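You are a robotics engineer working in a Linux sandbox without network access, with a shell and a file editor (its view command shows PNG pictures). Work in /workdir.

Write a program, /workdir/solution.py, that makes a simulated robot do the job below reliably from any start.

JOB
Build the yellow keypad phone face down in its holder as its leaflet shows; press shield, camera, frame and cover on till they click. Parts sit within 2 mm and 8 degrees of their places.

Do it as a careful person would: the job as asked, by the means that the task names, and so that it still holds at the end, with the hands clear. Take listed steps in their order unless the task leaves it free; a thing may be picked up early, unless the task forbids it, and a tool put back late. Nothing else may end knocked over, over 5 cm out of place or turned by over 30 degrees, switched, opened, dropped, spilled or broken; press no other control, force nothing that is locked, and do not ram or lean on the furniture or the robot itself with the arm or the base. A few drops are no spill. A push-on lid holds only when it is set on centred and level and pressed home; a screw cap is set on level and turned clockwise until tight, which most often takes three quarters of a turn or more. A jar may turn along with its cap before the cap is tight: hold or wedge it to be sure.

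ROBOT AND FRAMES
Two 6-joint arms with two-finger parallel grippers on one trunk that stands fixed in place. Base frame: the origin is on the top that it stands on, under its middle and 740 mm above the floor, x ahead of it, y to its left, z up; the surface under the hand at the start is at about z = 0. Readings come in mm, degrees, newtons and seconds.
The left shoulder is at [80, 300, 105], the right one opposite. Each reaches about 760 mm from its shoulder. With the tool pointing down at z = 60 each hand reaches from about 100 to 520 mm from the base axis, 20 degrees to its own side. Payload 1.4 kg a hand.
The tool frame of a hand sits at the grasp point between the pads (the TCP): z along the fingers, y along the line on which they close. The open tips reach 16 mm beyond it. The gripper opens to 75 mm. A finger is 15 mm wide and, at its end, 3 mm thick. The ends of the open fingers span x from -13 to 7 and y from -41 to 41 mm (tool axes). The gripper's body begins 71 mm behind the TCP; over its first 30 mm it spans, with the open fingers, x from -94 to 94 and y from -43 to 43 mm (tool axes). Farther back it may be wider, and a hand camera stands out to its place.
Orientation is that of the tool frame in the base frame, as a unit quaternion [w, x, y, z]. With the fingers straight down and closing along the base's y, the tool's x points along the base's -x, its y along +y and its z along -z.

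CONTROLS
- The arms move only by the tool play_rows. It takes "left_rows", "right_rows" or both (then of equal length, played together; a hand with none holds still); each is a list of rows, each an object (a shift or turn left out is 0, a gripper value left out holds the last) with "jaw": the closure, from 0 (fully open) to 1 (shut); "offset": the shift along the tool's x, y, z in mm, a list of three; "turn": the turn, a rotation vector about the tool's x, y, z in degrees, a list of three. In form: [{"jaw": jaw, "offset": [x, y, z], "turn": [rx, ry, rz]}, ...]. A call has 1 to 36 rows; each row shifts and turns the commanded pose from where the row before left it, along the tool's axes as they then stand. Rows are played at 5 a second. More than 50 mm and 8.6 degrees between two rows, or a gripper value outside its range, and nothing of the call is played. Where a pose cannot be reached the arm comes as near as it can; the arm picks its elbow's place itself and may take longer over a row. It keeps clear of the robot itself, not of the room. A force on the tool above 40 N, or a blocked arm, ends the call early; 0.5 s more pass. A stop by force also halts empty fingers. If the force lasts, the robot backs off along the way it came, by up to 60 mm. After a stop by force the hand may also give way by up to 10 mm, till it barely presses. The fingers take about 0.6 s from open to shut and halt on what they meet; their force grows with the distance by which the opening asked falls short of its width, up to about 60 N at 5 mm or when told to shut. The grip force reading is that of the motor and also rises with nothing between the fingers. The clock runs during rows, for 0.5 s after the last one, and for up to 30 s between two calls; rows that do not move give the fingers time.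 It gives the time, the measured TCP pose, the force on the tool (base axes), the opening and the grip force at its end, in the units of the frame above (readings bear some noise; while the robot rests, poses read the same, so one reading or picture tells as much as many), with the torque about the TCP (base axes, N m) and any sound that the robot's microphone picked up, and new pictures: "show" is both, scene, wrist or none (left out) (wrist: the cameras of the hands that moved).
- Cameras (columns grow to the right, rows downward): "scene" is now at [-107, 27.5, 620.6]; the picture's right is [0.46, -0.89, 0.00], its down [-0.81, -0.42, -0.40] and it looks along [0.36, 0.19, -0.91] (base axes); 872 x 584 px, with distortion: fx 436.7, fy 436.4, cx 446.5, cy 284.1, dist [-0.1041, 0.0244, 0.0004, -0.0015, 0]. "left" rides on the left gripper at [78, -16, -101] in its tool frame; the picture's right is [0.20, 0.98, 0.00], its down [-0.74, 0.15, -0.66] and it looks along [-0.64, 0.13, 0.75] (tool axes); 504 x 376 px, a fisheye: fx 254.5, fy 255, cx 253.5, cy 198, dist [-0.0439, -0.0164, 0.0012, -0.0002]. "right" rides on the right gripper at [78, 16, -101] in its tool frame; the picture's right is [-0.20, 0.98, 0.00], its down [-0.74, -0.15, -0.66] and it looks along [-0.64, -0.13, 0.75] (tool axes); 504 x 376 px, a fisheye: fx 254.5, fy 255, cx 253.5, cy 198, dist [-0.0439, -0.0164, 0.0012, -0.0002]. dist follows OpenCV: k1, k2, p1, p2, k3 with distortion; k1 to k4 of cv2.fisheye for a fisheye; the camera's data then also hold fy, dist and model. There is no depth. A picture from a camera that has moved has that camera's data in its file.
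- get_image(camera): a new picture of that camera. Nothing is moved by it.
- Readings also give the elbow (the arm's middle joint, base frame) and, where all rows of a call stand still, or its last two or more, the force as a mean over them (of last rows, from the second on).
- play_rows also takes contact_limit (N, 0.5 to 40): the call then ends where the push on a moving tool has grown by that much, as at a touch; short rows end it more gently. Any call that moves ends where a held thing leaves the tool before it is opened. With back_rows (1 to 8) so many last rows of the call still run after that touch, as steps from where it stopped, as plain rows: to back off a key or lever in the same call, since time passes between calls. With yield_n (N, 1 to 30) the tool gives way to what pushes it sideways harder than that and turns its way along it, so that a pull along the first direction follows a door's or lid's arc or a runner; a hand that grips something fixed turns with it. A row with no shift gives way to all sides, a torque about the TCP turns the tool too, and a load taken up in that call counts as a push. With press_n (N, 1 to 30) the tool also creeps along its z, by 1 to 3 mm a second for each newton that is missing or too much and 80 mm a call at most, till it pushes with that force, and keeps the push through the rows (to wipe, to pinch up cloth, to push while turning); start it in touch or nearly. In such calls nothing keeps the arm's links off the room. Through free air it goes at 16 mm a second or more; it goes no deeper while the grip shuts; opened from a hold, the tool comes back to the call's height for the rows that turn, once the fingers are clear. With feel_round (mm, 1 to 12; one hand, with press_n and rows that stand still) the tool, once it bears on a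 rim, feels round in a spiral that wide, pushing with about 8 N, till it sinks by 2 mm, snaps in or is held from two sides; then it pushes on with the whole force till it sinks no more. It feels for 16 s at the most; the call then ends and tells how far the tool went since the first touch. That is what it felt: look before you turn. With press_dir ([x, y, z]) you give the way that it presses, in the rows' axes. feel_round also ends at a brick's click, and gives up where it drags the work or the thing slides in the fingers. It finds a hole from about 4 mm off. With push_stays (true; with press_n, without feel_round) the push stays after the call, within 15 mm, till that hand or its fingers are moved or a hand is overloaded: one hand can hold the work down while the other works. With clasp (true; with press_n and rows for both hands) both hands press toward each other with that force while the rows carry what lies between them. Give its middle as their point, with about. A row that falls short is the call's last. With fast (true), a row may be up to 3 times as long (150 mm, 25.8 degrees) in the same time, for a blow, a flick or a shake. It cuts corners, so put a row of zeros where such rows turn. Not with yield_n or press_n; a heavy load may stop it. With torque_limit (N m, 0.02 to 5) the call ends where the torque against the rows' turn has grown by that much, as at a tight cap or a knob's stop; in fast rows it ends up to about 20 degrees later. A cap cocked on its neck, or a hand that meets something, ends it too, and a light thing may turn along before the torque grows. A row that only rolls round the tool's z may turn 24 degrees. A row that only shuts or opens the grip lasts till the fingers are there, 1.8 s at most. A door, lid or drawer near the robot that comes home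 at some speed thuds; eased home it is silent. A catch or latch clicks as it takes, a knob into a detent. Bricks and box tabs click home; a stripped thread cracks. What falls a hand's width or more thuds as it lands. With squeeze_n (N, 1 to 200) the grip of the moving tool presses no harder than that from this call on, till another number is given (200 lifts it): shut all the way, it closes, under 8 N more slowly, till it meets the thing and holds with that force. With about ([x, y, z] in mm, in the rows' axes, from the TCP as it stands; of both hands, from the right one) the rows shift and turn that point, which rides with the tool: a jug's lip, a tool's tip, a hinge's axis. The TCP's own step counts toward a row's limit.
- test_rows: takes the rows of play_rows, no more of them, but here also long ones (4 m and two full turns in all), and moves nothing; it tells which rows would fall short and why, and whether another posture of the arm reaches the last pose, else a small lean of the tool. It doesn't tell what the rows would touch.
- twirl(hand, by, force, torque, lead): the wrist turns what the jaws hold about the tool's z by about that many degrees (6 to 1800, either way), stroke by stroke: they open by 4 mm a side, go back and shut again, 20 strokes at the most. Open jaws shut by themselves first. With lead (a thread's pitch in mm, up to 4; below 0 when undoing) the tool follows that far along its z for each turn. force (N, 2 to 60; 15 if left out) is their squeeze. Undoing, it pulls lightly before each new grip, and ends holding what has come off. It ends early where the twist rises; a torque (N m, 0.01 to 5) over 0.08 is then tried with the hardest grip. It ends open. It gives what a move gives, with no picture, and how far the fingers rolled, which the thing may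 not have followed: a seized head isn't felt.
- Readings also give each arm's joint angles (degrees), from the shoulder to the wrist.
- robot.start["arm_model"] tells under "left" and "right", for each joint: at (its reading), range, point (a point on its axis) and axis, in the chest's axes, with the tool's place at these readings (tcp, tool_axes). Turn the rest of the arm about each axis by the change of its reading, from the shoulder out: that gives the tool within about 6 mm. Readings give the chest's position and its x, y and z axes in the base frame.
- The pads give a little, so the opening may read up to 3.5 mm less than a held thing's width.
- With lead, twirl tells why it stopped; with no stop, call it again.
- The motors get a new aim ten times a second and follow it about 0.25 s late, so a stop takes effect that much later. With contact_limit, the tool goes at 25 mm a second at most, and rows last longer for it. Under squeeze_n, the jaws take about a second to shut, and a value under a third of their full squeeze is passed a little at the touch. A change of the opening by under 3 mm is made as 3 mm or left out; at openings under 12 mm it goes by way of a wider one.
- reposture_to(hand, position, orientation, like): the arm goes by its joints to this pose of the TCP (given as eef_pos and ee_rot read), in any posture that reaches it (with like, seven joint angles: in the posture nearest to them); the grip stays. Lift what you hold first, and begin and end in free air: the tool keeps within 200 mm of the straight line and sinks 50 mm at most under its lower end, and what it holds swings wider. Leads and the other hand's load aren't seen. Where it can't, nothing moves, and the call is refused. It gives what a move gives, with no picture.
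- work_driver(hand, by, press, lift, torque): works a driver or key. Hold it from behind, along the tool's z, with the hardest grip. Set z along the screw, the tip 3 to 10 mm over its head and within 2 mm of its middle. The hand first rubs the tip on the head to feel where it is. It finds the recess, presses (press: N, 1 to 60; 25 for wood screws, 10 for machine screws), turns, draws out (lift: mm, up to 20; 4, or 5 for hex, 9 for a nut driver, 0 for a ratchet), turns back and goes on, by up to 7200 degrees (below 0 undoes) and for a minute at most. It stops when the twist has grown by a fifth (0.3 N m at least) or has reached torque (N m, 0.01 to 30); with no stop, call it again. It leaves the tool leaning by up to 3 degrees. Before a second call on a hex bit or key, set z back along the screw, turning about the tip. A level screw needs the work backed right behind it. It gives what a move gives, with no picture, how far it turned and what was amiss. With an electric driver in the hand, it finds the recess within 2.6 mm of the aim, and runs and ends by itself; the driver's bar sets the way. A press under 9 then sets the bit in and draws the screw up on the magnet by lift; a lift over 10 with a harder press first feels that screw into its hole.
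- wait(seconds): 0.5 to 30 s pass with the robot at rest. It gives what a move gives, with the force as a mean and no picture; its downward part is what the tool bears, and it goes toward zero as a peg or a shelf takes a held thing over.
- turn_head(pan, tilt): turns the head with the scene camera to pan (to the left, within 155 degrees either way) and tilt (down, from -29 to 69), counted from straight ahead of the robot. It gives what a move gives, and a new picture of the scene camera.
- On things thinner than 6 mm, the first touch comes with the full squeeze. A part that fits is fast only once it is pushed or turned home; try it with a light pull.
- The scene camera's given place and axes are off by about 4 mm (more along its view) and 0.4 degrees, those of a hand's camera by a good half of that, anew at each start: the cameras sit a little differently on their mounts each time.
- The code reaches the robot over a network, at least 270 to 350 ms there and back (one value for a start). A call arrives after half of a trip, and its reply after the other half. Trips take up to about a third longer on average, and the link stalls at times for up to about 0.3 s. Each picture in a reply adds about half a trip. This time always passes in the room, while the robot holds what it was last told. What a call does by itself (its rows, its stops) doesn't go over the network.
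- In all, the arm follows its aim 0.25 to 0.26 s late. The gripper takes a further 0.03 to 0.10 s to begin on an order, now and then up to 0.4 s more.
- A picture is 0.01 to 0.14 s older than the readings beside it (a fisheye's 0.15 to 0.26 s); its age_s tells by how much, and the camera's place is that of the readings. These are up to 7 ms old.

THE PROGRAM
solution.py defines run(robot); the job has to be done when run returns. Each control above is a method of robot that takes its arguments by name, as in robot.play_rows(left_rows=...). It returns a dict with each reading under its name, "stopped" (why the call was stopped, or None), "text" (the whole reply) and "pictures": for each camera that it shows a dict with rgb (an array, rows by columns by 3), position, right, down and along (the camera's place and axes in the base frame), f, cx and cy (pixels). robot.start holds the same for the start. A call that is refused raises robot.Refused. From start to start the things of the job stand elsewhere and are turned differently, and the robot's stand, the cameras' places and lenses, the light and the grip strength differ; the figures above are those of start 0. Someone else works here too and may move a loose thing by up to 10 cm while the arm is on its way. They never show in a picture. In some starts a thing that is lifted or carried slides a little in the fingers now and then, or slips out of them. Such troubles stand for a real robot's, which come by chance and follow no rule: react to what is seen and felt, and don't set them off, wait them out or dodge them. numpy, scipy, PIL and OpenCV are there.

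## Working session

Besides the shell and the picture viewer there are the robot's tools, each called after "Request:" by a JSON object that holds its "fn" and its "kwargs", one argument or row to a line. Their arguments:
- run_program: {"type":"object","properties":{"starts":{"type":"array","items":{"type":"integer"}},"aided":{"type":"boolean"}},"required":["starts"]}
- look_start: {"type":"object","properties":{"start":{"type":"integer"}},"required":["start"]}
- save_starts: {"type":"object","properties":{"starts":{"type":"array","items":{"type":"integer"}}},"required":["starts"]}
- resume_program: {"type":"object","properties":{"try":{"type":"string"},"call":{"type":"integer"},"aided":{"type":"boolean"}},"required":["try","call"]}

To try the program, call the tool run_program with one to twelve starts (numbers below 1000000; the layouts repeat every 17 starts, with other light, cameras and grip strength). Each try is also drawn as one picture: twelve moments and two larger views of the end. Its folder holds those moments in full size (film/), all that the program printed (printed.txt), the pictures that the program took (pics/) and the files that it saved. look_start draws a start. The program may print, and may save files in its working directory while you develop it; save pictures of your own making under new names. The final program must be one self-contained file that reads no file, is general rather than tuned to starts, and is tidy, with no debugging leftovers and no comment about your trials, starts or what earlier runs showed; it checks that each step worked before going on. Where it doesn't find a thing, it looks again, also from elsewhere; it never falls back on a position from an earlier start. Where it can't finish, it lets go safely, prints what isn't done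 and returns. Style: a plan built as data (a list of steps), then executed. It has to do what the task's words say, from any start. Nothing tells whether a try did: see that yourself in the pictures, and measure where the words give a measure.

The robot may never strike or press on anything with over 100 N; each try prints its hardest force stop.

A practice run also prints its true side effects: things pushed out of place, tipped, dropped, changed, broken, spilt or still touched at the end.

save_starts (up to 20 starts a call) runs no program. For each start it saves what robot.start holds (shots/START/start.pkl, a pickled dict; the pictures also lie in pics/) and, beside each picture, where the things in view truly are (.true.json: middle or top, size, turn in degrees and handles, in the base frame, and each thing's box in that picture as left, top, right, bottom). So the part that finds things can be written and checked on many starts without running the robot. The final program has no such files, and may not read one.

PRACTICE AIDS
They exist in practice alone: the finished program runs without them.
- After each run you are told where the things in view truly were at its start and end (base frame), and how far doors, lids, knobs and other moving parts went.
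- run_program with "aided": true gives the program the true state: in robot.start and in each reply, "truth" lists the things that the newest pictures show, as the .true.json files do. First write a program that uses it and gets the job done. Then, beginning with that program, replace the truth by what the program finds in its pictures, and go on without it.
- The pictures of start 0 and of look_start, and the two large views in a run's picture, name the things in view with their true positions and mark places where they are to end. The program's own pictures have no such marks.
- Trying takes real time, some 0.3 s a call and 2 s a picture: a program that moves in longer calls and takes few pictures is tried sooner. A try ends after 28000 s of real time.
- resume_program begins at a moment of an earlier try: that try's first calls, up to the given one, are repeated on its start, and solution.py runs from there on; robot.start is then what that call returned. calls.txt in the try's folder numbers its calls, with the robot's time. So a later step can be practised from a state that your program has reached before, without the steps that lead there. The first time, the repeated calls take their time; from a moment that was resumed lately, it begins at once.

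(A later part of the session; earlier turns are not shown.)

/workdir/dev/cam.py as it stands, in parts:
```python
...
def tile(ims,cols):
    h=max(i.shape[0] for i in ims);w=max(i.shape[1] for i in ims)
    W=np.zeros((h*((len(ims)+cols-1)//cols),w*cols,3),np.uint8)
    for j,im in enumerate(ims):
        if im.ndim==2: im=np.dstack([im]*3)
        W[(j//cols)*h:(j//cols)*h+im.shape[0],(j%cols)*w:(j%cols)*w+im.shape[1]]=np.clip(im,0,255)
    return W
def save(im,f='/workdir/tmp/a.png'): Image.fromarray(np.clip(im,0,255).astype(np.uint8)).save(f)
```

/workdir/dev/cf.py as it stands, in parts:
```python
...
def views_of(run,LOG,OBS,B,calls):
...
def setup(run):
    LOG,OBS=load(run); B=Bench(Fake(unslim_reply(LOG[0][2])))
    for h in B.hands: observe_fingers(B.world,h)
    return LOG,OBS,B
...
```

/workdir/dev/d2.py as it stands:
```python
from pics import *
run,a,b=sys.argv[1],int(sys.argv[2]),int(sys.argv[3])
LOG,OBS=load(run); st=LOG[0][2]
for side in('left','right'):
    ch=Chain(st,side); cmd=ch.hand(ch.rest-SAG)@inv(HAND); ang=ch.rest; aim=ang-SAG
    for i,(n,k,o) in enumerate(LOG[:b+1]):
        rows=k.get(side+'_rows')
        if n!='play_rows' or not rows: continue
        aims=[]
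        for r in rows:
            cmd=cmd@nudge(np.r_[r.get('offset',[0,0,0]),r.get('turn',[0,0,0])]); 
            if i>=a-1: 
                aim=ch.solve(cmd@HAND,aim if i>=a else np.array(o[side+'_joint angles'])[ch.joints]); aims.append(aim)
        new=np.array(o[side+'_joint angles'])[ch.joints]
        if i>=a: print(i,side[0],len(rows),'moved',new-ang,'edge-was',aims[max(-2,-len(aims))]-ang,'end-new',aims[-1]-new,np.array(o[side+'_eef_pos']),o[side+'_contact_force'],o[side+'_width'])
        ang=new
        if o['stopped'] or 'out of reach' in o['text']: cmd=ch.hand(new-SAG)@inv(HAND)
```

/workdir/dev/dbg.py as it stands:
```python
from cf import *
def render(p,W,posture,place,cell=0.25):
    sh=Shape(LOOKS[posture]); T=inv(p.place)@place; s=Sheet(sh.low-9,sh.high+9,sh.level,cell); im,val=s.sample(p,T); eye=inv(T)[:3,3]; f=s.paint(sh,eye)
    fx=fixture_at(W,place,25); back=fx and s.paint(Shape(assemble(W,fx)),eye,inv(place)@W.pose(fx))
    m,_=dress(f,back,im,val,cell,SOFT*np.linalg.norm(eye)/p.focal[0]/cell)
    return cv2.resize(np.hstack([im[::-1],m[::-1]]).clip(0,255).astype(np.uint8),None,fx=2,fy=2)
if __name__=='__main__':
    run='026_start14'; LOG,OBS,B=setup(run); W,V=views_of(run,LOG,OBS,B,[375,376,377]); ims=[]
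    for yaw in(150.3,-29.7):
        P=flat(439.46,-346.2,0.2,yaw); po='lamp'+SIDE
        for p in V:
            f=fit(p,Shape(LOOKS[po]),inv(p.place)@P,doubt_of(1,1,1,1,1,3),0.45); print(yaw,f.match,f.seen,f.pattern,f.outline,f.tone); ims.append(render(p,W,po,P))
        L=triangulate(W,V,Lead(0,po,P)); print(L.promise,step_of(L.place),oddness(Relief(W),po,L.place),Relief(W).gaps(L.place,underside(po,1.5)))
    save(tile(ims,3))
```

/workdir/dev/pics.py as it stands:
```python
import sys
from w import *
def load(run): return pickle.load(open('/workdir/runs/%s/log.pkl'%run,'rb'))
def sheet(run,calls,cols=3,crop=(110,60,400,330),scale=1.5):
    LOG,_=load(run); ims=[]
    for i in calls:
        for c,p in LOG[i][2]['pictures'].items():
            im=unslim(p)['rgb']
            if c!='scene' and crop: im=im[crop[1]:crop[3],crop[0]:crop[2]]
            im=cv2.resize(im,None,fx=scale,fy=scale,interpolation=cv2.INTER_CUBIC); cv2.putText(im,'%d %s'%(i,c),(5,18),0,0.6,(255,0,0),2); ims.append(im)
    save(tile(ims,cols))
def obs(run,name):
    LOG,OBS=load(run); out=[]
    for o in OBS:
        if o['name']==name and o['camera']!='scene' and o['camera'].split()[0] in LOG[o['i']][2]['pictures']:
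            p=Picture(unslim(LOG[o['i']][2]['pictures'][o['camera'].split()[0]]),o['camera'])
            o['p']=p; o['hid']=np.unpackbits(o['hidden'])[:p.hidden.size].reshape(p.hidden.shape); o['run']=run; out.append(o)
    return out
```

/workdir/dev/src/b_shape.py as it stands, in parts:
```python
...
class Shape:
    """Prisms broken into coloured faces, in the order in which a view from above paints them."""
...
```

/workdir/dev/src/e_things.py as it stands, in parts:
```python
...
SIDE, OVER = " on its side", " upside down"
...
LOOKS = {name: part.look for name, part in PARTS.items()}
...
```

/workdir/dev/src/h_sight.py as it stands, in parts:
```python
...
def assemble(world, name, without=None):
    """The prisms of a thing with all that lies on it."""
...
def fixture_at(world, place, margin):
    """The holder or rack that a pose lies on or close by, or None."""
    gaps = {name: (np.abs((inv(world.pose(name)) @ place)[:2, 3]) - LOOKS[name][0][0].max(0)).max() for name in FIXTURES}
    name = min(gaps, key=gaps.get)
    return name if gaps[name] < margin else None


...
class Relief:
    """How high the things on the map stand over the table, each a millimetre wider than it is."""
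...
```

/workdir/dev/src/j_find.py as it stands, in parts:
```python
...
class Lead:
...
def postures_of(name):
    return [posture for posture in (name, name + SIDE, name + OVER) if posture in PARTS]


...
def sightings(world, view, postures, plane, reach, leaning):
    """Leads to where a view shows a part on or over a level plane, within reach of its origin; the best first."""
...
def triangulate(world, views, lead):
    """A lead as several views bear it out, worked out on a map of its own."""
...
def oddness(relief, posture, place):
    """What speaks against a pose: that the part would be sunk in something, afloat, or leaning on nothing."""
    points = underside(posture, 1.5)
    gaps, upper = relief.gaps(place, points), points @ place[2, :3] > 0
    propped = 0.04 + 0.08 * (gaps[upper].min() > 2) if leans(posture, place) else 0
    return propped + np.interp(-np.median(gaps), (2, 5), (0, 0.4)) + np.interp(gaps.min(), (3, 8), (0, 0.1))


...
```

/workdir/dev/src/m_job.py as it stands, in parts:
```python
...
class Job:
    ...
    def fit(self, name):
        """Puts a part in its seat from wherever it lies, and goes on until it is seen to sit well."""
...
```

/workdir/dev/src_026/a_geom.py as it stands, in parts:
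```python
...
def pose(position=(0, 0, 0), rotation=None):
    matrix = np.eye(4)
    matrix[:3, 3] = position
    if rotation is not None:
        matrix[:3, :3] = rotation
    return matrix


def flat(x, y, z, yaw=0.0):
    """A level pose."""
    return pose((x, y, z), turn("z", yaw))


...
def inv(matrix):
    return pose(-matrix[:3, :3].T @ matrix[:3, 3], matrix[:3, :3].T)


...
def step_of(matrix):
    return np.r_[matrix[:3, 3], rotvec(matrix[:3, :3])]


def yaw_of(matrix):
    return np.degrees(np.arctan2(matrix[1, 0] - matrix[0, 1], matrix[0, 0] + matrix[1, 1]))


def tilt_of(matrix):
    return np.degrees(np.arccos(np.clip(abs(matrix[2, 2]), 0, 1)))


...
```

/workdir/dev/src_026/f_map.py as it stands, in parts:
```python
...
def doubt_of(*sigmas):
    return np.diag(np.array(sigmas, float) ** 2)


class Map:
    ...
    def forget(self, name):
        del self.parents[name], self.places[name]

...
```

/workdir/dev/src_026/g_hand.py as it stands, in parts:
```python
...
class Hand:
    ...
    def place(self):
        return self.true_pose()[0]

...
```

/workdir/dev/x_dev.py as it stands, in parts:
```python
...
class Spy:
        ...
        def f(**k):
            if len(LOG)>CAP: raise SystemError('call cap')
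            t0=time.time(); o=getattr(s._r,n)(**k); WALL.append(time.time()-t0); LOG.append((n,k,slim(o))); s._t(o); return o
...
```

```bash
cd /workdir/dev; for s in 3 5; do echo "--- $s"; grep -v "   see" ../runs/027_start$s/lines.txt | sed -n '/===== \(camera\|speaker\)/,$p' | grep -v "scout.*\(display\|shield\|lamp\)" | head -32 | cut -c1-220; done
```

```text
--- 3
[54] ===== camera
[54] STATE camera [[329.0, -320.0, 15.0], [13.0, 17.0], -91.0, 0]
[54] right camera upside down kind (0, 90) hold [ -0.    -0.08   3.39 -19.61  19.61  88.44] open 21 clear 8.37 to small rack [-35.2  -7.9  13.    0.    0.    0. ] tip 75 cost 70.00
[58]   pick err [-0.24  0.55  0.36  0.45 -0.49 -0.23]
[60]   in hand [-0.36  0.    0.24  0.   -0.42  0.01] 7.80
[70]  scout [ 358.16 -244.77    0.  ] 0 camera [('side', 0.2, [274.0, -157.0, 4.0]), ('down', 0.02, [328.0, -322.0, -0.0])]
[70]  scout [ 358.16 -244.77    0.  ] 0 camera [('side', 0.08, [402.0, -64.0, 23.0]), ('side', 0.06, [316.0, -79.0, 23.0])]
[71]  scout [ 298.16 -304.77    0.  ] 0 camera [('down', 0.15, [284.0, -314.0, 13.0]), ('side', 0.04, [291.0, -245.0, 18.0])]
[72]  scout [ 418.16 -304.77    0.  ] 0 camera [('side', 0.09, [404.0, -322.0, 2.0]), ('side', 0.04, [401.0, -321.0, 18.0])]
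[73]  scout [ 418.16 -184.77    0.  ] 0 camera [('down', 0.02, [378.0, -232.0, 5.0]), ('down', 0.0, [443.0, -247.0, 21.0])]
[73]  scout [ 418.16 -184.77    0.  ] 0 camera [('side', 0.08, [406.0, -62.0, 24.0]), ('side', 0.05, [329.0, -64.0, 23.0])]
[74]  scout [ 298.16 -184.77    0.  ] 0 camera [('mera', 0.35, [356.0, -245.0, 12.0]), ('down', 0.07, [280.0, -93.0, 4.0])]
[74]  scout [ 298.16 -184.77    0.  ] 0 camera [('down', 0.03, [321.0, -62.0, 25.0]), ('down', 0.02, [290.0, -73.0, 27.0])]
[77]  confirm camera 0.14 [ 352.38 -244.43   16.06    1.88    2.42   87.08] 2.78 3 [[355.0, -243.0, 18.0], [13.0, 22.0], -92.0, 90]
[78]  scout [ 358.16 -244.77    0.  ] 75 camera [('side', 0.09, [420.0, -154.0, 2.0]), ('down', 0.06, [327.0, -322.0, 3.0])]
[78]  scout [ 358.16 -244.77    0.  ] 75 camera [('side', 0.14, [328.0, -76.0, 24.0]), ('down', 0.09, [315.0, -83.0, 24.0])]
[79]  scout [ 358.16 -244.77    0.  ] -75 camera [('down', 0.06, [419.0, -162.0, 5.0]), ('mera', 0.02, [441.0, -324.0, 19.0])]
[79]  scout [ 358.16 -244.77    0.  ] -75 camera [('mera', 0.0, [402.0, -151.0, 32.0]), ('mera', 0.0, [405.0, -151.0, 26.0])]
[80]  scout [ 160.   -100.96    0.  ] 0 camera [('side', 0.06, [246.0, -130.0, 2.0]), ('down', 0.04, [251.0, -124.0, 3.0])]
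[81]  scout [ 310.   -100.96    0.  ] 0 camera [('side', 0.03, [278.0, -97.0, 2.0]), ('down', 0.03, [210.0, -50.0, 5.0])]
[81]  scout [ 310.   -100.96    0.  ] 0 camera [('mera', 0.0, [284.0, -132.0, 20.0]), ('mera', 0.0, [403.0, -149.0, 24.0])]
[82]  scout [ 460.   -100.96    0.  ] 0 camera [('side', 0.07, [531.0, -98.0, 1.0]), ('side', 0.07, [531.0, -79.0, 2.0])]
[82]  scout [ 460.   -100.96    0.  ] 0 camera [('side', 0.01, [413.0, -104.0, 21.0]), ('mera', -0.0, [404.0, -135.0, 24.0])]
[83]  scout [ 460.   -250.96    0.  ] 0 camera [('down', 0.09, [534.0, -298.0, 3.0]), ('side', 0.07, [531.0, -227.0, 2.0])]
[83]  scout [ 460.   -250.96    0.  ] 0 camera [('side', 0.08, [410.0, -66.0, 23.0]), ('mera', 0.0, [403.0, -148.0, 25.0])]
[84]  scout [ 310.   -250.96    0.  ] 0 camera [('mera', 0.31, [356.0, -244.0, 11.0]), ('side', 0.12, [363.0, -319.0, 12.0])]
[84]  scout [ 310.   -250.96    0.  ] 0 camera [('down', 0.06, [290.0, -77.0, 25.0]), ('side', 0.06, [399.0, -66.0, 23.0])]
[85]  scout [ 160.   -250.96    0.  ] 0 camera [('side', 0.04, [81.0, -212.0, 2.0]), ('mera', 0.04, [62.0, -234.0, 5.0])]
[86]  scout [ 160.   -400.96    0.  ] 0 camera [('side', 0.03, [236.0, -404.0, 2.0]), ('side', 0.01, [81.0, -352.0, 2.0])]
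[87]  scout [ 310.   -400.96    0.  ] 0 camera [('down', 0.17, [253.0, -319.0, 2.0]), ('down', 0.02, [296.0, -329.0, 5.0])]
[88]  scout [ 460.   -400.96    0.  ] 0 camera [('down', 0.09, [532.0, -312.0, 3.0]), ('down', 0.04, [481.0, -332.0, 1.0])]
[89]  scout [460.    49.04   0.  ] 0 camera [('down', 0.34, [390.0, 129.0, 22.0]), ('mera', 0.04, [555.0, -44.0, 3.0])]
--- 5
[48] ===== speaker
[48] STATE speaker [[432.0, -248.0, 15.0], [13.0, 18.0], -90.0, 0]
[48] right speaker upside down kind (0, 90) hold [ 0.    0.9   1.25  0.    0.   90.  ] open 34 clear 8.23 to housing rack [129.2   0.3   6.    0.    0.    0. ] tip 0.00 cost 96.01
[52]   pick err [ 0.51 -0.37  0.28  0.59  0.2  -0.26]
[54]   in hand [ 0.28  0.03  0.18 -0.03  0.1   0.01] 21.10
[62]  scout [216.03  35.73   0.  ] 0 speaker [('aker', 0.89, [216.0, 35.0, 4.0]), ('aker', 0.89, [215.0, 35.0, 5.0])]
[62]  scout [216.03  35.73   0.  ] 0 speaker [('down', 0.04, [283.0, -122.0, 31.0]), ('down', 0.01, [325.0, -143.0, 25.0])]
[65]  confirm speaker 0.91 [214.78  35.65   5.95   2.99   0.72  80.7 ] 2.83 3 [[216.0, 36.0, 8.0], [6.0, 11.0], -100.0, 0]
[68]  confirm speaker 0.92 [215.03  35.49   6.12   2.53   1.18  80.32] 2.56 3 [[216.0, 36.0, 8.0], [6.0, 11.0], -100.0, 0]
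[68]   way speaker 1.27 [1.38 1.25 1.16] [92743.47 63077.12 69636.97]
[68]  FOUND speaker housing rack [215.02  35.48   6.18   0.06   0.03  80.33] [[216.0, 36.0, 8.0], [6.0, 11.0], -100.0, 0]
[68] STATE speaker [[216.0, 36.0, 8.0], [6.0, 11.0], -100.0, 0]
[68] right speaker upside down kind (0, 90) hold [ -0.    -2.27   4.21 -31.3   31.3   85.99] open 34 clear 1.25 to small rack [-35.2  -7.9  13.    0.    0.    0. ] tip 90 cost 59.91
[73]   feel speaker upside down 1.74
[73]   pick err [-0.57 -0.32 -0.65  0.16  0.39 -0.14]
[75]   in hand [ 0.62 -0.02  0.06  0.   -0.09  0.02] 21.40
[85]  scout [ 346.09 -170.45    0.  ] 0 speaker [('aker', 0.18, [345.0, -169.0, 11.0]), ('aker', 0.06, [428.0, -245.0, 14.0])]
[85]  scout [ 346.09 -170.45    0.  ] 0 speaker [('down', 0.11, [275.0, -27.0, 25.0]), ('down', 0.04, [277.0, -26.0, 29.0])]
[86]  scout [ 286.09 -230.45    0.  ] 0 speaker [('aker', 0.38, [349.0, -167.0, 11.0]), ('aker', 0.37, [349.0, -166.0, 10.0])]
[87]  scout [ 406.09 -230.45    0.  ] 0 speaker [('side', 0.62, [346.0, -167.0, 6.0]), ('side', 0.54, [345.0, -169.0, 10.0])]
[90]  confirm speaker 0.02 [ 342.01 -169.17   15.32   21.49    5.59   94.58] 19.73 3 [[345.0, -170.0, 21.0], [13.0, 28.0], 89.0, 90]
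[91]  scout [ 406.09 -110.45    0.  ] 0 speaker [('down', 0.11, [330.0, -162.0, 2.0]), ('down', 0.03, [437.0, -178.0, 17.0])]
[91]  scout [ 406.09 -110.45    0.  ] 0 speaker [('down', 0.09, [285.0, -20.0, 25.0]), ('down', 0.09, [275.0, -19.0, 25.0])]
[92]  scout [ 286.09 -110.45    0.  ] 0 speaker [('aker', 0.37, [348.0, -171.0, 11.0]), ('aker', 0.21, [348.0, -171.0, 11.0])]
[92]  scout [ 286.09 -110.45    0.  ] 0 speaker [('aker', 0.01, [372.0, -87.0, 24.0]), ('aker', 0.01, [353.0, -78.0, 26.0])]
[95]  confirm speaker 0.20 [ 345.99 -169.08   11.5    42.09   31.92   88.75] 47.29 3 [[345.0, -170.0, 21.0], [13.0, 28.0], 89.0, 90]
[96]  scout [ 346.09 -170.45    0.  ] 75 speaker [('aker', 0.1, [431.0, -245.0, 13.0]), ('down', 0.06, [282.0, -248.0, 22.0])]
[96]  scout [ 346.09 -170.45    0.  ] 75 speaker [('down', 0.08, [289.0, -31.0, 26.0]), ('down', 0.07, [275.0, -28.0, 25.0])]
[97]  scout [ 346.09 -170.45    0.  ] -75 speaker [('side', 0.16, [348.0, -161.0, 14.0]), ('down', 0.13, [279.0, -241.0, 19.0])]
[97]  scout [ 346.09 -170.45    0.  ] -75 speaker [('side', 0.03, [398.0, -108.0, 21.0]), ('aker', 0.0, [352.0, -75.0, 24.0])]
[98]  scout [160.   -49.59   0.  ] 0 speaker [('side', 0.05, [250.0, -5.0, 14.0]), ('aker', 0.03, [253.0, -76.0, 2.0])]
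[99]  scout [310.   -49.59   0.  ] 0 speaker [('down', 0.1, [210.0, -0.0, 8.0]), ('down', 0.09, [220.0, -2.0, 8.0])]
```

```bash
cd /workdir/dev; for s in 7 13; do echo "--- $s"; grep -v "   see" ../runs/027_start$s/lines.txt | sed -n '/===== \(motor\|shield\)/,$p' | grep -v "scout\|confirm\|in hand" | head -90 | cut -c1-200; done
```

```text
--- 7
[44] ===== motor
[44] STATE motor [[403.0, -207.0, 16.0], [13.0, 18.0], -90.0, 0]
[44] right motor upside down kind (1, 270) hold [ -1.66   0.     4.56 -61.56   0.   169.14] open 27 clear 8.53 to small rack [-35.2  -7.9  13.   -0.   -0.  -90. ] tip 90 cost 73.74
[48]   pick err [-0.25 -0.07  0.43  0.29 -0.14  0.08]
[65]   way motor on its side -0.57 [-0.48 -0.4  -0.92] [39476.2  21852.11 21365.62]
[65]  FOUND motor on its side small rack [ 353.04 -129.88   13.02   -0.2     0.12  -90.91] [[354.0, -130.0, 17.0], [13.0, 20.0], -99.0, 90]
[65] STATE motor on its side [[354.0, -130.0, 17.0], [13.0, 20.0], -99.0, 90]
[66] right motor on its side kind (0, 270) hold [ -0.   -0.9   3.   -0.   -0.  -90. ] open 27 clear 3.02 to small rack [ 42.1 -76.   13.    0.    0.  180. ] tip 45 cost 6.92
[69]   pick err [ 0.89 -0.27  0.42 -0.51 -0.49 -0.04]
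[84]   way motor on its side 1.22 [1.16 1.29 1.22] [19401.24 17767.28 17137.5 ]
[84]  FOUND motor on its side small rack [ 282.13 -206.     13.08    0.15    0.17   91.05] [[283.0, -206.0, 16.0], [13.0, 18.0], 1.0, 180]
[84] STATE motor on its side [[283.0, -206.0, 16.0], [13.0, 18.0], 1.0, 180]
[84] right motor on its side kind (0, 90) hold [ 0.    0.9   3.56  3.93 -3.93 89.94] open 27 clear 3.44 to small rack [-35.2  -7.9  13.    0.    0.  -45. ] tip 45 cost 12.91
[87]   pick err [-0.36 -0.61 -0.53 -0.07  0.47 -0.14]
[103]   way motor upside down 1.35 [1.46 1.25 1.23] [32548.01 20273.8  12167.51]
[103]  FOUND motor upside down small rack [ 361.02 -128.57   13.48   16.17    0.36  133.29] [[361.0, -129.0, 16.0], [13.0, 18.0], -45.0, 180]
[103] STATE motor upside down [[361.0, -129.0, 16.0], [13.0, 18.0], -45.0, 180]
[103] STATE motor upside down [[361.0, -129.0, 16.0], [13.0, 18.0], -45.0, 180]
[103] right motor upside down kind (1, 90) hold [ 1.66  0.    4.56  0.   40.    0.  ] open 27 clear 1.69 to small rack [-35.2  -7.9  13.    0.    0.   90. ] tip 90 cost 72.08
[106]   feel motor upside down 1.29
[107]   pick err [ 0.02  0.97 -0.76  0.06 -1.09 -0.07]
[108] TROUBLE the fingers did not close on the motor upside down
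[117]   way motor upside down 1.31 [1.35 1.26 1.32] [31629.27 26081.38 11055.25]
[117]  FOUND motor upside down small rack [ 358.91 -133.56   13.37   16.36   -0.96  137.39] [[359.0, -134.0, 16.0], [13.0, 18.0], -41.0, 180]
[117] STATE motor upside down [[359.0, -134.0, 16.0], [13.0, 18.0], -41.0, 180]
[117] right motor upside down kind (1, 270) hold [ -1.03   0.     3.64 -31.26   0.   177.27] open 27 clear 0.30 to small rack [-35.2  -7.9  13.   -0.   -0.  -90. ] tip 70 cost 81.61
[120]   feel motor upside down 2.39
[120]   pick err [ 0.22  0.17 -0.05 -1.33 -0.46 -0.02]
[135]   way motor upside down 0.82 [0.82 0.77 0.86] [23854.62 22698.48 33847.76]
[135]  FOUND motor upside down small rack [ 355.99 -128.26   14.02    5.49   39.03   10.44] [[356.0, -129.0, 17.0], [13.0, 20.0], 81.0, 90]
[135] STATE motor upside down [[356.0, -129.0, 17.0], [13.0, 20.0], 81.0, 90]
[135] right motor upside down kind (1, 90) hold [  1.27   0.     4.37   0.   -25.     0.  ] open 27 clear 0.30 to small rack [-35.2  -7.9  13.    0.    0.   45. ] tip 0.00 cost 157.47
[138]   feel motor upside down 1.07
[138]   pick err [-0.13  0.02 -0.21  0.52 -1.26  0.08]
[153]   way motor 0.72 [0.69 0.7  0.82] [69558.8  78399.56 51300.16]
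[153]  FOUND motor small rack [ 354.13 -124.28   12.9     0.17    0.02  132.64] [[354.0, -125.0, 16.0], [13.0, 18.0], 133.0, 0]
[153] STATE motor [[354.0, -125.0, 16.0], [13.0, 18.0], 133.0, 0]
[153] RESULT motor motor [[354.0, -125.0, 16.0], [13.0, 18.0], 133.0, 0]
[156]   feel motor -0.04
[157]   pick err [-0.39  0.25 -0.59 -0.16 -0.13  0.18]
[165] ===== sim
[169]   pick err [-0.48 -0.63 -0.6  -0.01  0.05  0.23]
[178] Traceback (most recent call last):
  File "solution.py", line 2229, in run
    try: experiment(robot)
         ~~~~~~~~~~^^^^^^^
  File "solution.py", line 2256, in experiment
    say('RESULT sim',attempt(job,up),true(name)); continue
                     ~~~~~~~^^^^^^^^
  File "solution.py", line 2236, in attempt
    try: return fn() or True
                ~~^^
  File "solution.py", line 2252, in up
    say('SIMUP',m.grasp.kind,step_of(m.grasp.hold),m.grasp.clearance)
                ^^^^^^^
AttributeError: 'NoneType' object has no attribute 'grasp'

[178] END cpu 215.75 wall in calls 610.96 all 888.78
--- 13
[48] ===== shield
[70]   way shield 0.76 [0.96 0.62 0.67] [18306.36 13786.33 19120.49]
[70]  FOUND shield None [ 471.64 -183.73    0.02   -0.02   -0.     42.42] [[472.0, -184.0, 2.0], [0.0, 4.0], 43.0, 0]
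[70] STATE shield [[472.0, -184.0, 2.0], [0.0, 4.0], 43.0, 0]
[70] right shield upside down kind (0, 90) hold [ -0.    -2.29   3.86 -31.3   31.3   85.99] open 38 clear 0.92 to small rack [-35.2  -7.9  13.    0.    0.    0. ] tip 90 cost 96.24
[76] TROUBLE the fingers do not get round the shield upside down
[85]   way shield 0.66 [0.57 0.79 0.64] [17240.78 12975.14 15755.04]
[85]  FOUND shield None [ 470.26 -184.58   -0.01   -0.01   -0.     42.63] [[472.0, -184.0, 2.0], [0.0, 4.0], 43.0, 0]
[85] STATE shield [[472.0, -184.0, 2.0], [0.0, 4.0], 43.0, 0]
[85] right shield upside down kind (0, 90) hold [ -0.    -2.29   3.86 -31.3   31.3   85.99] open 38 clear 0.89 to small rack [-35.2  -7.9  13.    0.    0.    0. ] tip 90 cost 111.30
[92] TROUBLE the fingers do not get round the shield upside down
[101]   way shield 0.78 [0.74 0.78 0.8 ] [12601.2  11857.79 15999.75]
[101]  FOUND shield None [ 469.55 -184.36    0.     -0.     -0.     42.63] [[472.0, -184.0, 2.0], [0.0, 4.0], 43.0, 0]
[101] STATE shield [[472.0, -184.0, 2.0], [0.0, 4.0], 43.0, 0]
[101] right shield upside down kind (0, 90) hold [ -0.    -2.29   3.86 -31.3   31.3   85.99] open 38 clear 0.90 to small rack [-35.2  -7.9  13.    0.    0.    0. ] tip 90 cost 126.21
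[104] TROUBLE the right arm stopped short: stopped in row 3 (right hand): the force on the tool passed its limit at 40 N (the readings are from after the stop); the commanded pose is now the measured 
[113]   way shield 0.26 [-0.29  0.66  0.43] [14942.96 14298.74 15558.71]
[113]  FOUND shield None [ 469.65 -183.71    0.01   -0.01   -0.     42.32] [[472.0, -184.0, 2.0], [0.0, 4.0], 43.0, 0]
[113] STATE shield [[472.0, -184.0, 2.0], [0.0, 4.0], 43.0, 0]
[113] right shield upside down kind (0, 90) hold [ -0.    -2.29   3.86 -31.3   31.3   85.99] open 38 clear 0.91 to small rack [-35.2  -7.9  13.    0.    0.    0. ] tip 90 cost 126.07
[119] TROUBLE the fingers do not get round the shield upside down
[128]   way shield 0.72 [0.85 0.6  0.69] [15165.41 14043.74 15863.67]
[128]  FOUND shield None [ 470.13 -183.5    -0.     -0.02   -0.01   42.66] [[472.0, -184.0, 2.0], [0.0, 4.0], 43.0, 0]
[128] STATE shield [[472.0, -184.0, 2.0], [0.0, 4.0], 43.0, 0]
[128] right shield upside down kind (0, 90) hold [ -0.    -2.29   3.86 -31.3   31.3   85.99] open 38 clear 0.89 to small rack [-35.2  -7.9  13.    0.    0.    0. ] tip 90 cost 141.07
[134] TROUBLE the fingers do not get round the shield upside down
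[143]   way shield 0.60 [0.78 0.41 0.54] [18739.3  12939.27 17959.46]
[143]  FOUND shield None [ 469.84 -184.23   -0.02   -0.01   -0.01   42.63] [[472.0, -184.0, 2.0], [0.0, 4.0], 43.0, 0]
[143] STATE shield [[472.0, -184.0, 2.0], [0.0, 4.0], 43.0, 0]
[143] right shield upside down kind (0, 90) hold [ -0.    -2.29   3.86 -31.3   31.3   85.99] open 38 clear 0.88 to small rack [-35.2  -7.9  13.    0.    0.    0. ] tip 90 cost 156.26
[150] TROUBLE the fingers do not get round the shield upside down
[159]   way shield 0.58 [0.63 0.63 0.52] [15611.32 11767.47 22408.65]
[159]  FOUND shield None [ 470.53 -184.02    0.01   -0.02    0.     42.4 ] [[472.0, -184.0, 2.0], [0.0, 4.0], 43.0, 0]
[159] STATE shield [[472.0, -184.0, 2.0], [0.0, 4.0], 43.0, 0]
[159] RESULT shield shield [[472.0, -184.0, 2.0], [0.0, 4.0], 43.0, 0]
[162]   feel shield 0.40
[162]   pick err [ 0.46  0.6  -0.85 -0.05  0.21  0.09]
[170] ===== lamp
[176]   way lamp 0.74 [0.74 0.63 0.88] [46774.44 34919.26 26165.27]
[176]  FOUND lamp small rack [287.68  19.32   6.34   0.02   0.    69.4 ] [[290.0, 19.0, 8.0], [6.0, 10.0], -111.0, 0]
[176] STATE lamp [[290.0, 19.0, 8.0], [6.0, 10.0], -111.0, 0]
[176] right lamp upside down kind (0, 90) hold [  0.     0.02   3.19 -19.61  19.61  88.44] open 20 clear 1.21 to small rack [-35.2  -7.9  13.    0.    0.    0. ] tip 75 cost 75.31
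[179]   feel lamp upside down 2.40
[180]   pick err [-0.69  0.07  0.12 -0.19  0.09 -0.09]
[210]   way lamp on its side 1.72 [2.37 1.66 0.66] [ 5161.66 11765.75  2541.15]
[210]  FOUND lamp on its side small rack [282.18  56.14  13.14   0.18  -0.03 -84.88] [[283.0, 56.0, 17.0], [13.0, 21.0], 90.0, 90]
[210] STATE lamp on its side [[283.0, 56.0, 17.0], [13.0, 21.0], 90.0, 90]
[211] left lamp on its side kind (0, 270) hold [ -0.   -0.9   3.5  -0.   -0.  -90. ] open 20 clear 3.50 to housing rack [129.2   0.3   6.    0.    0.  180. ] tip 45 cost 6.93
[214]   pick err [-0.25  0.18  0.78  0.06 -0.18  0.49]
[232]   way lamp upside down 0.98 [1.   0.96 0.99] [45807.57 71140.16 68564.42]
[232]  FOUND lamp upside down housing rack [287.48 266.84   6.22   0.01  -0.     3.93] [[288.0, 267.0, 8.0], [6.0, 10.0], 94.0, 180]
[232] STATE lamp upside down [[288.0, 267.0, 8.0], [6.0, 10.0], 94.0, 180]
[232] STATE lamp upside down [[288.0, 267.0, 8.0], [6.0, 10.0], 94.0, 180]
[232] left lamp upside down kind (0, 90) hold [  0.     1.5    4.21 -31.3   31.3   85.99] open 20 clear 1.24 to small rack [-35.2  -7.9  13.    0.    0.  -45. ] tip 90 cost 70.22
[235]   feel lamp upside down 8.33
[237] TROUBLE the fingers do not get round the lamp upside down
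[246]   way lamp upside down 0.98 [0.98 0.96 0.99] [44807.34 60566.15 51726.91]
[246]  FOUND lamp upside down housing rack [287.54 266.64   6.39  -0.07   0.01   3.89] [[288.0, 267.0, 8.0], [6.0, 10.0], 94.0, 180]
[246] STATE lamp upside down [[288.0, 267.0, 8.0], [6.0, 10.0], 94.0, 180]
[246] left lamp upside down kind (0, 270) hold [ -0.    -1.55   3.89  27.41  27.41 -86.94] open 20 clear 1.30 to small rack [-35.2  -7.9  13.    0.    0.  135. ] tip 85 cost 72.25
[253]   feel lamp upside down 12.53
[255] TROUBLE the fingers do not get round the lamp upside down
[264]   way lamp upside down 0.99 [0.98 0.99 1.  ] [55571.59 69121.67 65737.67]
[264]  FOUND lamp upside down housing rack [287.65 266.97   6.49   0.04  -0.03   3.31] [[288.0, 267.0, 8.0], [6.0, 10.0], 94.0, 180]
[264] STATE lamp upside down [[288.0, 267.0, 8.0], [6.0, 10.0], 94.0, 180]
[264] left lamp upside down kind (1, 90) hold [ 1.55  0.    3.89  0.   35.    0.  ] open 20 clear 1.27 to small rack [-35.2  -7.9  13.    0.    0.   45. ] tip 85 cost 78.94
[267]   feel lamp upside down 1.61
[268]   pick err [-0.61  0.1  -0.27  0.11 -0.23 -0.16]
[283]   way lamp on its side 0.82 [0.83 0.62 0.92] [10161.65  3184.02  4922.34]
[283]  FOUND lamp on its side small rack [281.98  59.89  13.03   0.01   0.03  46.74] [[283.0, 60.0, 17.0], [13.0, 21.0], 48.0, 90]
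[283] STATE lamp on its side [[283.0, 60.0, 17.0], [13.0, 21.0], 48.0, 90]
[284] left lamp on its side kind (0, 270) hold [ -0.   -0.9   3.5  -0.   -0.  -90. ] open 20 clear 3.53 to housing rack [129.2   0.3   6.    0.    0.  180. ] tip 45 cost 20.93
[289]   pick err [ 0.63 -0.    0.05  0.31 -0.27 -0.99]
[305]   way lamp 1.28 [1.39 1.22 1.24] [34147.64 37971.02 41020.6 ]
[305]  FOUND lamp housing rack [289.29 265.88   6.57  -0.13  -0.37   2.41] [[289.0, 266.0, 8.0], [6.0, 10.0], 94.0, 0]
[305] STATE lamp [[289.0, 266.0, 8.0], [6.0, 10.0], 94.0, 0]
[305] RESULT lamp lamp [[289.0, 266.0, 8.0], [6.0, 10.0], 94.0, 0]
[305] TROUBLE None
[307] END cpu 488.08 wall in calls 1129.99 all 1717.91
```

```bash
cd /workdir/dev; python d2.py 027_start13 71 76 | cut -c1-230;  python d2.py 027_start13 102 104| cut -c1-230; python d2.py 027_start13 233 237| cut -c1-230; python d2.py 027_start13 247 255| cut -c1-230; python - <<'E'
from pics import *
sheet('027_start13',[67,73,75,103,235,253],crop=None,scale=0.95)
E
```

```text
71 r 17 moved [ 19.8 -12.   40.3 -28.2  38.8 -58.4] edge-was [ 20.3  -13.06  40.58 -28.45  39.79 -58.83] end-new [ 0.13 -0.24 -0.26  0.09  0.57  0.03] [ 466.8 -181.    41. ] [0.6, 0.7, -0.3] 38.0
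72 r 5 moved [ 0.1  1.3  2.5 -6.2  0.9 -0.7] edge-was [ 0.08  1.81  2.99 -6.93  1.5  -1.25] end-new [-0.02 -0.33 -0.03 -0.39  0.16 -0.09] [ 471.5 -179.1   26.6] [0.6, 0.4, -0.5] 38.0
73 r 4 moved [ 0.   1.1 -0.1  0.2  0.1  0. ] edge-was [ 0.03  2.34 -0.1  -0.1   0.21  0.02] end-new [ 0.03  0.37 -0.02 -0.28  0.1   0.02] [ 470.5 -180.1   19.9] [1.1, 1.3, 1.4] 38.0
74 r 4 moved [0.  0.  0.  0.1 0.  0. ] edge-was [ 0.02  1.62 -0.15 -0.12  0.2   0.01] end-new [ 0.02  0.73 -0.16 -0.22  0.2   0.01] [ 470.1 -180.    19.8] [-0.6, -0.5, 0.3] 38.0
75 r 4 moved [0.1 0.  0.  0.  0.  0. ] edge-was [ 0.06  1.97 -0.15 -0.85  0.19  0.01] end-new [-0.04  0.95 -0.16 -0.47  0.18  0.01] [ 469.7 -179.    19.8] [-2.2, -2.6, 1.2] 38.0
76 r 4 moved [ 0.1  0.1 -0.2  0.2  0.1  0. ] edge-was [ 0.11  2.29 -0.15 -1.07  0.18  0.02] end-new [ 0.    1.06  0.04 -0.81  0.08  0.01] [ 469.9 -178.9   20. ] [-0.3, -0.5, 2.3] 38.0
102 r 17 moved [ 19.6 -12.8  41.7 -29.7  39.6 -59.1] edge-was [ 19.97 -13.93  42.09 -30.14  40.39 -59.57] end-new [ 0.   -0.31  0.03  0.06  0.35 -0.03] [ 469.1 -180.1   46.8] [0.4, 0.6, 0.1] 38.0
103 r 5 moved [ 0.1  1.5  2.3 -5.7  0.3  0. ] edge-was [-0.46  2.18  2.89 -6.49  0.8  -0.69] end-new [-0.19 -0.19  0.17 -0.28  0.05 -0.23] [ 472.  -178.3   30.2] [2.3, 2.9, -0.1] 38.0
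104 r 4 moved [ 0.   1.4 -0.1  0.2  0.   0. ] edge-was [-0.13  2.83  0.1  -0.15  0.19 -0.14] end-new [-0.12  0.56  0.19 -0.34  0.2  -0.13] [ 470.3 -179.5   21.1] [0.4, -0.5, -0.3] 38.0
233 l 25 moved [-37.6   7.3  15.2  -3.4 -34.4  98.4] edge-was [-37.81   7.93  15.26  -4.17 -35.28  98.93] end-new [ 0.13  0.05 -0.4  -0.31 -0.55  0.06] [278.  280.   41.6] [-0.5, 0.1, -0.5] 20.3
234 l 5 moved [ 0.4  1.1  2.5 -7.1 -0.6  0.4] edge-was [ 1.07  1.41  2.88 -7.81 -1.46  1.05] end-new [ 0.32 -0.23 -0.09 -0.29 -0.49  0.2 ] [284.7 280.4  24.6] [0.2, -0.1, 1.0] 20.3
235 l 8 moved [ 0.   2.6 -1.3  1.6 -0.4  0. ] edge-was [ 0.28  4.66 -0.2  -0.33 -0.43  0.16] end-new [ 0.28  2.06  1.1  -1.93 -0.03  0.16] [284.5 279.5  22.5] [0.2, 1.2, 10.0] 20.3
236 l 5 moved [-0.2  0.9 -0.9  1.5 -0.6 -0.3] edge-was [ 0.24  3.12 -0.2   0.61 -0.42  0.13] end-new [ 0.42  1.73  0.71 -1.33  0.18  0.43] [285.  279.   24.5] [-1.9, -1.4, 8.0] 20.3
237 l 5 moved [-0.5  1.7 -1.3  2.1 -1.2 -0.6] edge-was [ 0.3   4.76 -0.24 -0.6  -0.42  0.14] end-new [ 0.79  2.53  1.07 -2.71  0.79  0.74] [285.8 279.   28.1] [-2.9, 2.4, 12.6] 20.0
247 l 12 moved [29.  17.4 -1.8  7.9 25.9 -4.2] edge-was [29.36 18.07 -2.18  8.46 26.56 -4.81] end-new [-0.17 -0.04  0.05  0.26  0.26 -0.14] [292.9 246.9  52.9] [-0.9, -0.2, 0.2] 19.8
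248 l 5 moved [-0.2 -0.1  3.1 -4.7  0.1  0.2] edge-was [-0.88 -0.68  3.53 -5.92  0.93  0.34] end-new [-0.2   0.12 -0.03 -0.88  0.42 -0.32] [291.9 249.1  38.4] [1.5, -0.3, 1.9] 19.8
249 l 4 moved [-0.1 -0.1  0.  -0.1  0.  -0.2] edge-was [-0.2   0.14 -0.02 -1.93  0.22 -0.26] end-new [-0.1   0.25 -0.03 -1.46  0.23 -0.04] [292.4 249.6  38.3] [-0.2, -0.5, 2.2] 19.8
250 l 4 moved [-0.1  0.   0.  -0.1  0.  -0.2] edge-was [-0.24  0.2   0.   -2.36  0.22 -0.24] end-new [-0.16  0.21  0.01 -1.9   0.23 -0.06] [292.9 249.8  38.1] [0.1, -0.2, 2.1] 19.8
251 l 4 moved [ 0.   0.   0.  -0.2  0.  -0.4] edge-was [-0.25  0.21 -0.   -2.74  0.22 -0.26] end-new [-0.25  0.21 -0.   -2.15  0.22  0.14] [293.7 249.4  37.9] [0.4, -0.4, 2.4] 19.8
252 l 4 moved [ 0.  -0.1  0.2 -0.2  0.  -0.1] edge-was [-0.23  0.18 -0.   -2.9   0.22 -0.25] end-new [-0.24  0.29 -0.2  -2.19  0.22 -0.15] [293.8 249.3  37.6] [0.3, -0.1, 3.5] 19.8
253 l 8 moved [ 0.1  1.8 -1.6  1.9 -0.1 -0.3] edge-was [-0.22  5.24 -0.27 -1.73  0.25 -0.24] end-new [-0.32  3.44  1.33 -3.63  0.35  0.06] [294.2 248.8  38.1] [-0.1, 0.1, 16.5] 19.8
254 l 5 moved [-0.1  0.7 -0.8  1.2  0.1  0.2] edge-was [-0.27  3.86 -0.24 -3.16  0.29  1.26] end-new [-0.18  2.43  0.6  -3.77  0.19  0.62] [294.2 248.9  39.7] [-2.9, 1.0, 10.4] 19.8
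255 l 5 moved [ 0.1  1.8 -1.9  2.2  0.  -0.3] edge-was [-0.21  5.34 -0.38 -3.49  0.25  0.19] end-new [-0.3   2.81  1.58 -5.09  0.25  0.5 ] [295.3 247.9  40.7] [1.2, -0.7, 15.8] 19.8
```

View /workdir/tmp/a.png

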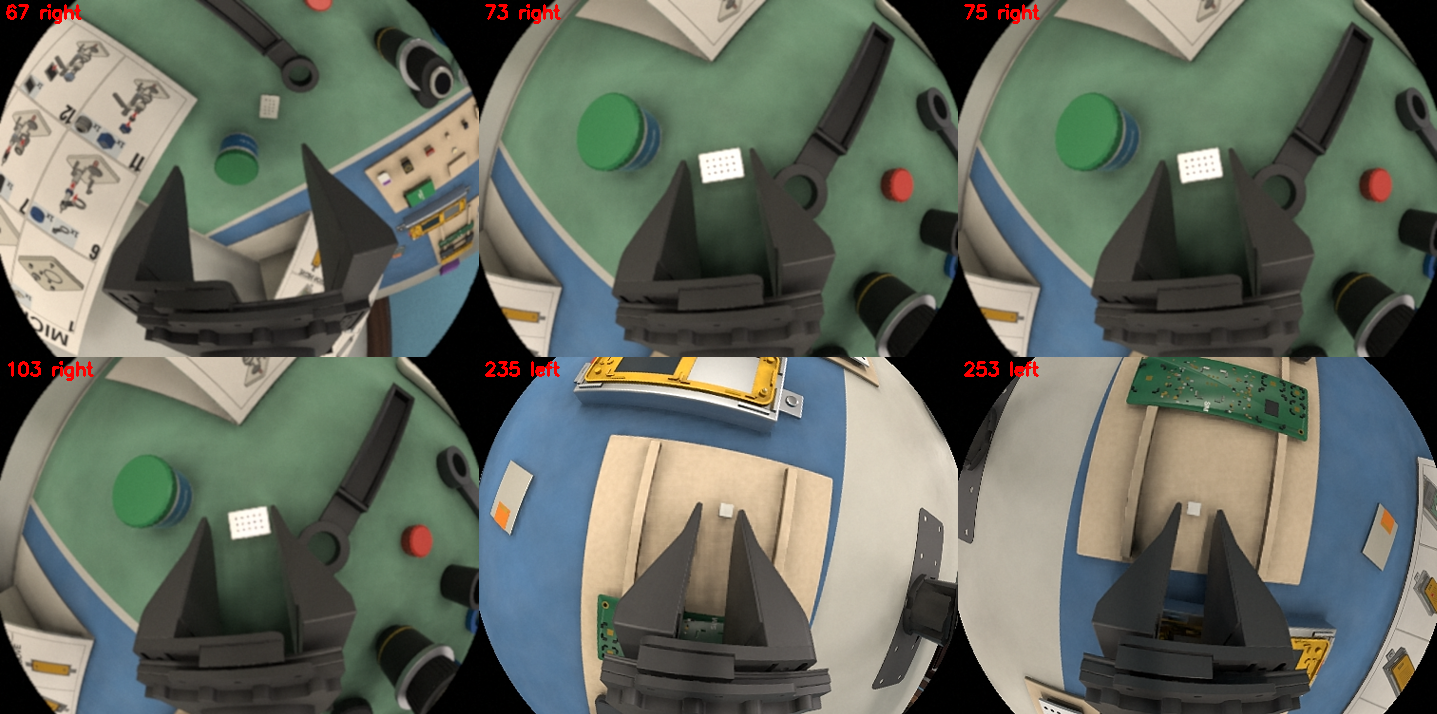

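```bash
cd /workdir/dev; cat > dbg2.py <<'E'
from dbg import *
def case(run,calls,po,P,ims):
    LOG,OBS,B=setup(run); W,V=views_of(run,LOG,OBS,B,calls); name=po.split()[0]
    for n in postures_of(name):
        if n in W.places: W.forget(n)
    L=triangulate(W,V,Lead(0,po,P)); print(run,calls,po,round(L.promise,2),step_of(L.place),oddness(Relief(W),po,L.place))
    for p in V:
        fx=fixture_at(W,P,25); f=fit(p,Shape(LOOKS[po]),inv(p.place)@L.place,doubt_of(1,1,1,1,1,3),0.45,backdrop=(Shape(assemble(W,fx)),inv(p.place)@W.pose(fx))); print('   ',np.array([f.match,f.seen,f.pattern,f.outline,f.tone])); ims.append(cv2.resize(render(p,W,po,L.place),(420,200)))
    for l in sightings(W,V[0],postures_of(name),flat(*P[:2,3],13),14,True)[:6]:
        t=triangulate(W,V,l); print('      ',l.posture,round(l.promise,2),l.place[:3,3],round(tilt_of(l.place)),'->',round(t.promise,2),t.place[:3,3],round(tilt_of(t.place)),round(yaw_of(t.place)))
ims=[]
case('027_start3',[75,76,77],'camera'+SIDE,flat(355,-243,13,-90),ims)
case('027_start5',[88,89,90],'speaker'+SIDE,flat(345,-170,13,89),ims)
case('027_start7',[82,83,84],'motor'+OVER,flat(283,-206,13,1),ims)
case('027_start7',[133,134,135],'motor'+SIDE,flat(356,-129,13,100),ims)
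save(tile(ims,3))
E
python dbg2.py
```

```text
027_start3 [75, 76, 77] camera on its side 0.57 [ 353.58 -244.08   13.09   -6.22   12.32  -89.54] 0.0
    [0.86 1.   0.07 0.61 0.99]
    [0.86 1.   0.01 0.73 0.96]
    [0.86 1.   0.   0.53 0.97]
       camera upside down 0.16 [ 358.52 -244.82   13.16] 27 -> -0.04 [ 358.52 -244.82   13.16] 27 86
       camera 0.14 [ 354.86 -244.37   10.81] 0 -> 0.13 [ 352.35 -244.34   16.01] 1 87
       camera 0.13 [ 354.89 -243.44   13.89] 27 -> 0.02 [ 353.01 -243.58   16.51] 28 0
       camera 0.12 [ 355.36 -243.22   15.38] 27 -> 0.07 [ 356.77 -243.48   12.54] 26 5
       camera 0.12 [ 354.71 -245.33   14.09] 27 -> 0.03 [ 353.17 -244.95   16.48] 28 -6
       camera 0.1 [ 353.61 -246.09   15.1 ] 26 -> -0.04 [ 357.31 -245.88   15.46] 24 85
027_start5 [88, 89, 90] speaker on its side -0.21 [ 332.11 -173.35    9.4    -1.36   -3.22   89.57] 0.20563174547456053
    [ 0.34  1.   -0.   -0.05  0.3 ]
    [ 0.52  1.   -0.    0.01  0.28]
    [ 0.54  1.   -0.   -0.01  0.39]
       speaker 0.23 [ 342.58 -168.95   13.89] 3 -> -0.06 [ 339.83 -168.71   20.19] 10 91
       speaker 0.21 [ 340.66 -169.48   19.4 ] 22 -> -0.05 [ 338.79 -169.88   24.57] 21 94
       speaker on its side 0.2 [ 357.76 -176.4    12.93] 0 -> -0.51 [ 351.26 -174.23    7.14] 0 -166
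       speaker 0.17 [ 341.25 -168.83   19.35] 25 -> -0.02 [ 340.1  -167.81   19.45] 25 86
       speaker 0.16 [ 342.61 -169.6    16.62] 27 -> -0.01 [ 341.15 -170.07   21.46] 32 90
       speaker on its side 0.09 [ 357.73 -159.64   12.57] 0 -> -0.08 [ 356.2  -173.02   14.29] 4 -162
027_start7 [82, 83, 84] motor upside down 0.61 [ 281.54 -206.     13.04   -0.99   18.57    1.4 ] 0.04
    [0.78 1.   0.17 0.85 1.  ]
    [0.85 1.   0.49 0.81 1.  ]
    [0.92 1.   0.57 0.86 1.  ]
       motor upside down 0.72 [ 283.71 -205.67   10.05] 5 -> 0.54 [ 281.32 -206.02   13.15] 24 2
       motor on its side 0.57 [ 283.14 -205.88   11.8 ] 2 -> 0.55 [ 282.1  -206.06   12.5 ] 9 91
       motor upside down 0.53 [ 284.15 -205.55   13.68] 27 -> -0.22 [ 268.7  -222.48   25.53] 28 178
       motor 0.14 [ 282.99 -207.09   13.19] 27 -> 0.12 [ 281.83 -206.76   12.96] 27 173
       motor upside down 0.11 [ 283.76 -208.91   10.47] 4 -> 0.54 [ 281.36 -206.04   13.15] 24 2
       motor 0.1 [ 284.47 -205.6     8.76] 5 -> 0.17 [ 281.52 -206.04   12.68] 26 2
027_start7 [133, 134, 135] motor on its side 0.53 [ 354.78 -128.4    13.52   14.72    8.42   96.49] 0.04
    [0.76 1.   0.38 0.6  0.99]
    [0.8  1.   0.48 0.7  1.  ]
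    [0.73 1.   0.45 0.71 1.  ]
       motor on its side 0.7 [ 358.18 -127.74    8.69] 5 -> 0.47 [ 354.66 -128.4    13.6 ] 15 97
       motor upside down 0.66 [ 359.16 -127.3     6.27] 14 -> 0.45 [ 355.32 -128.22   13.42] 39 11
       motor 0.27 [ 355.73 -129.31   13.83] 29 -> 0.24 [ 355.36 -128.35   13.09] 37 -176
       motor 0.26 [ 356.38 -127.48   10.2 ] 34 -> 0.29 [ 355.09 -128.1    13.47] 41 15
       motor 0.24 [ 355.41 -129.68   15.51] 26 -> 0.24 [ 355.69 -128.52   12.78] 31 2
       motor 0.21 [ 358.38 -128.15   11.21] 1 -> 0.22 [ 357.32 -128.27   13.44] 3 4
```

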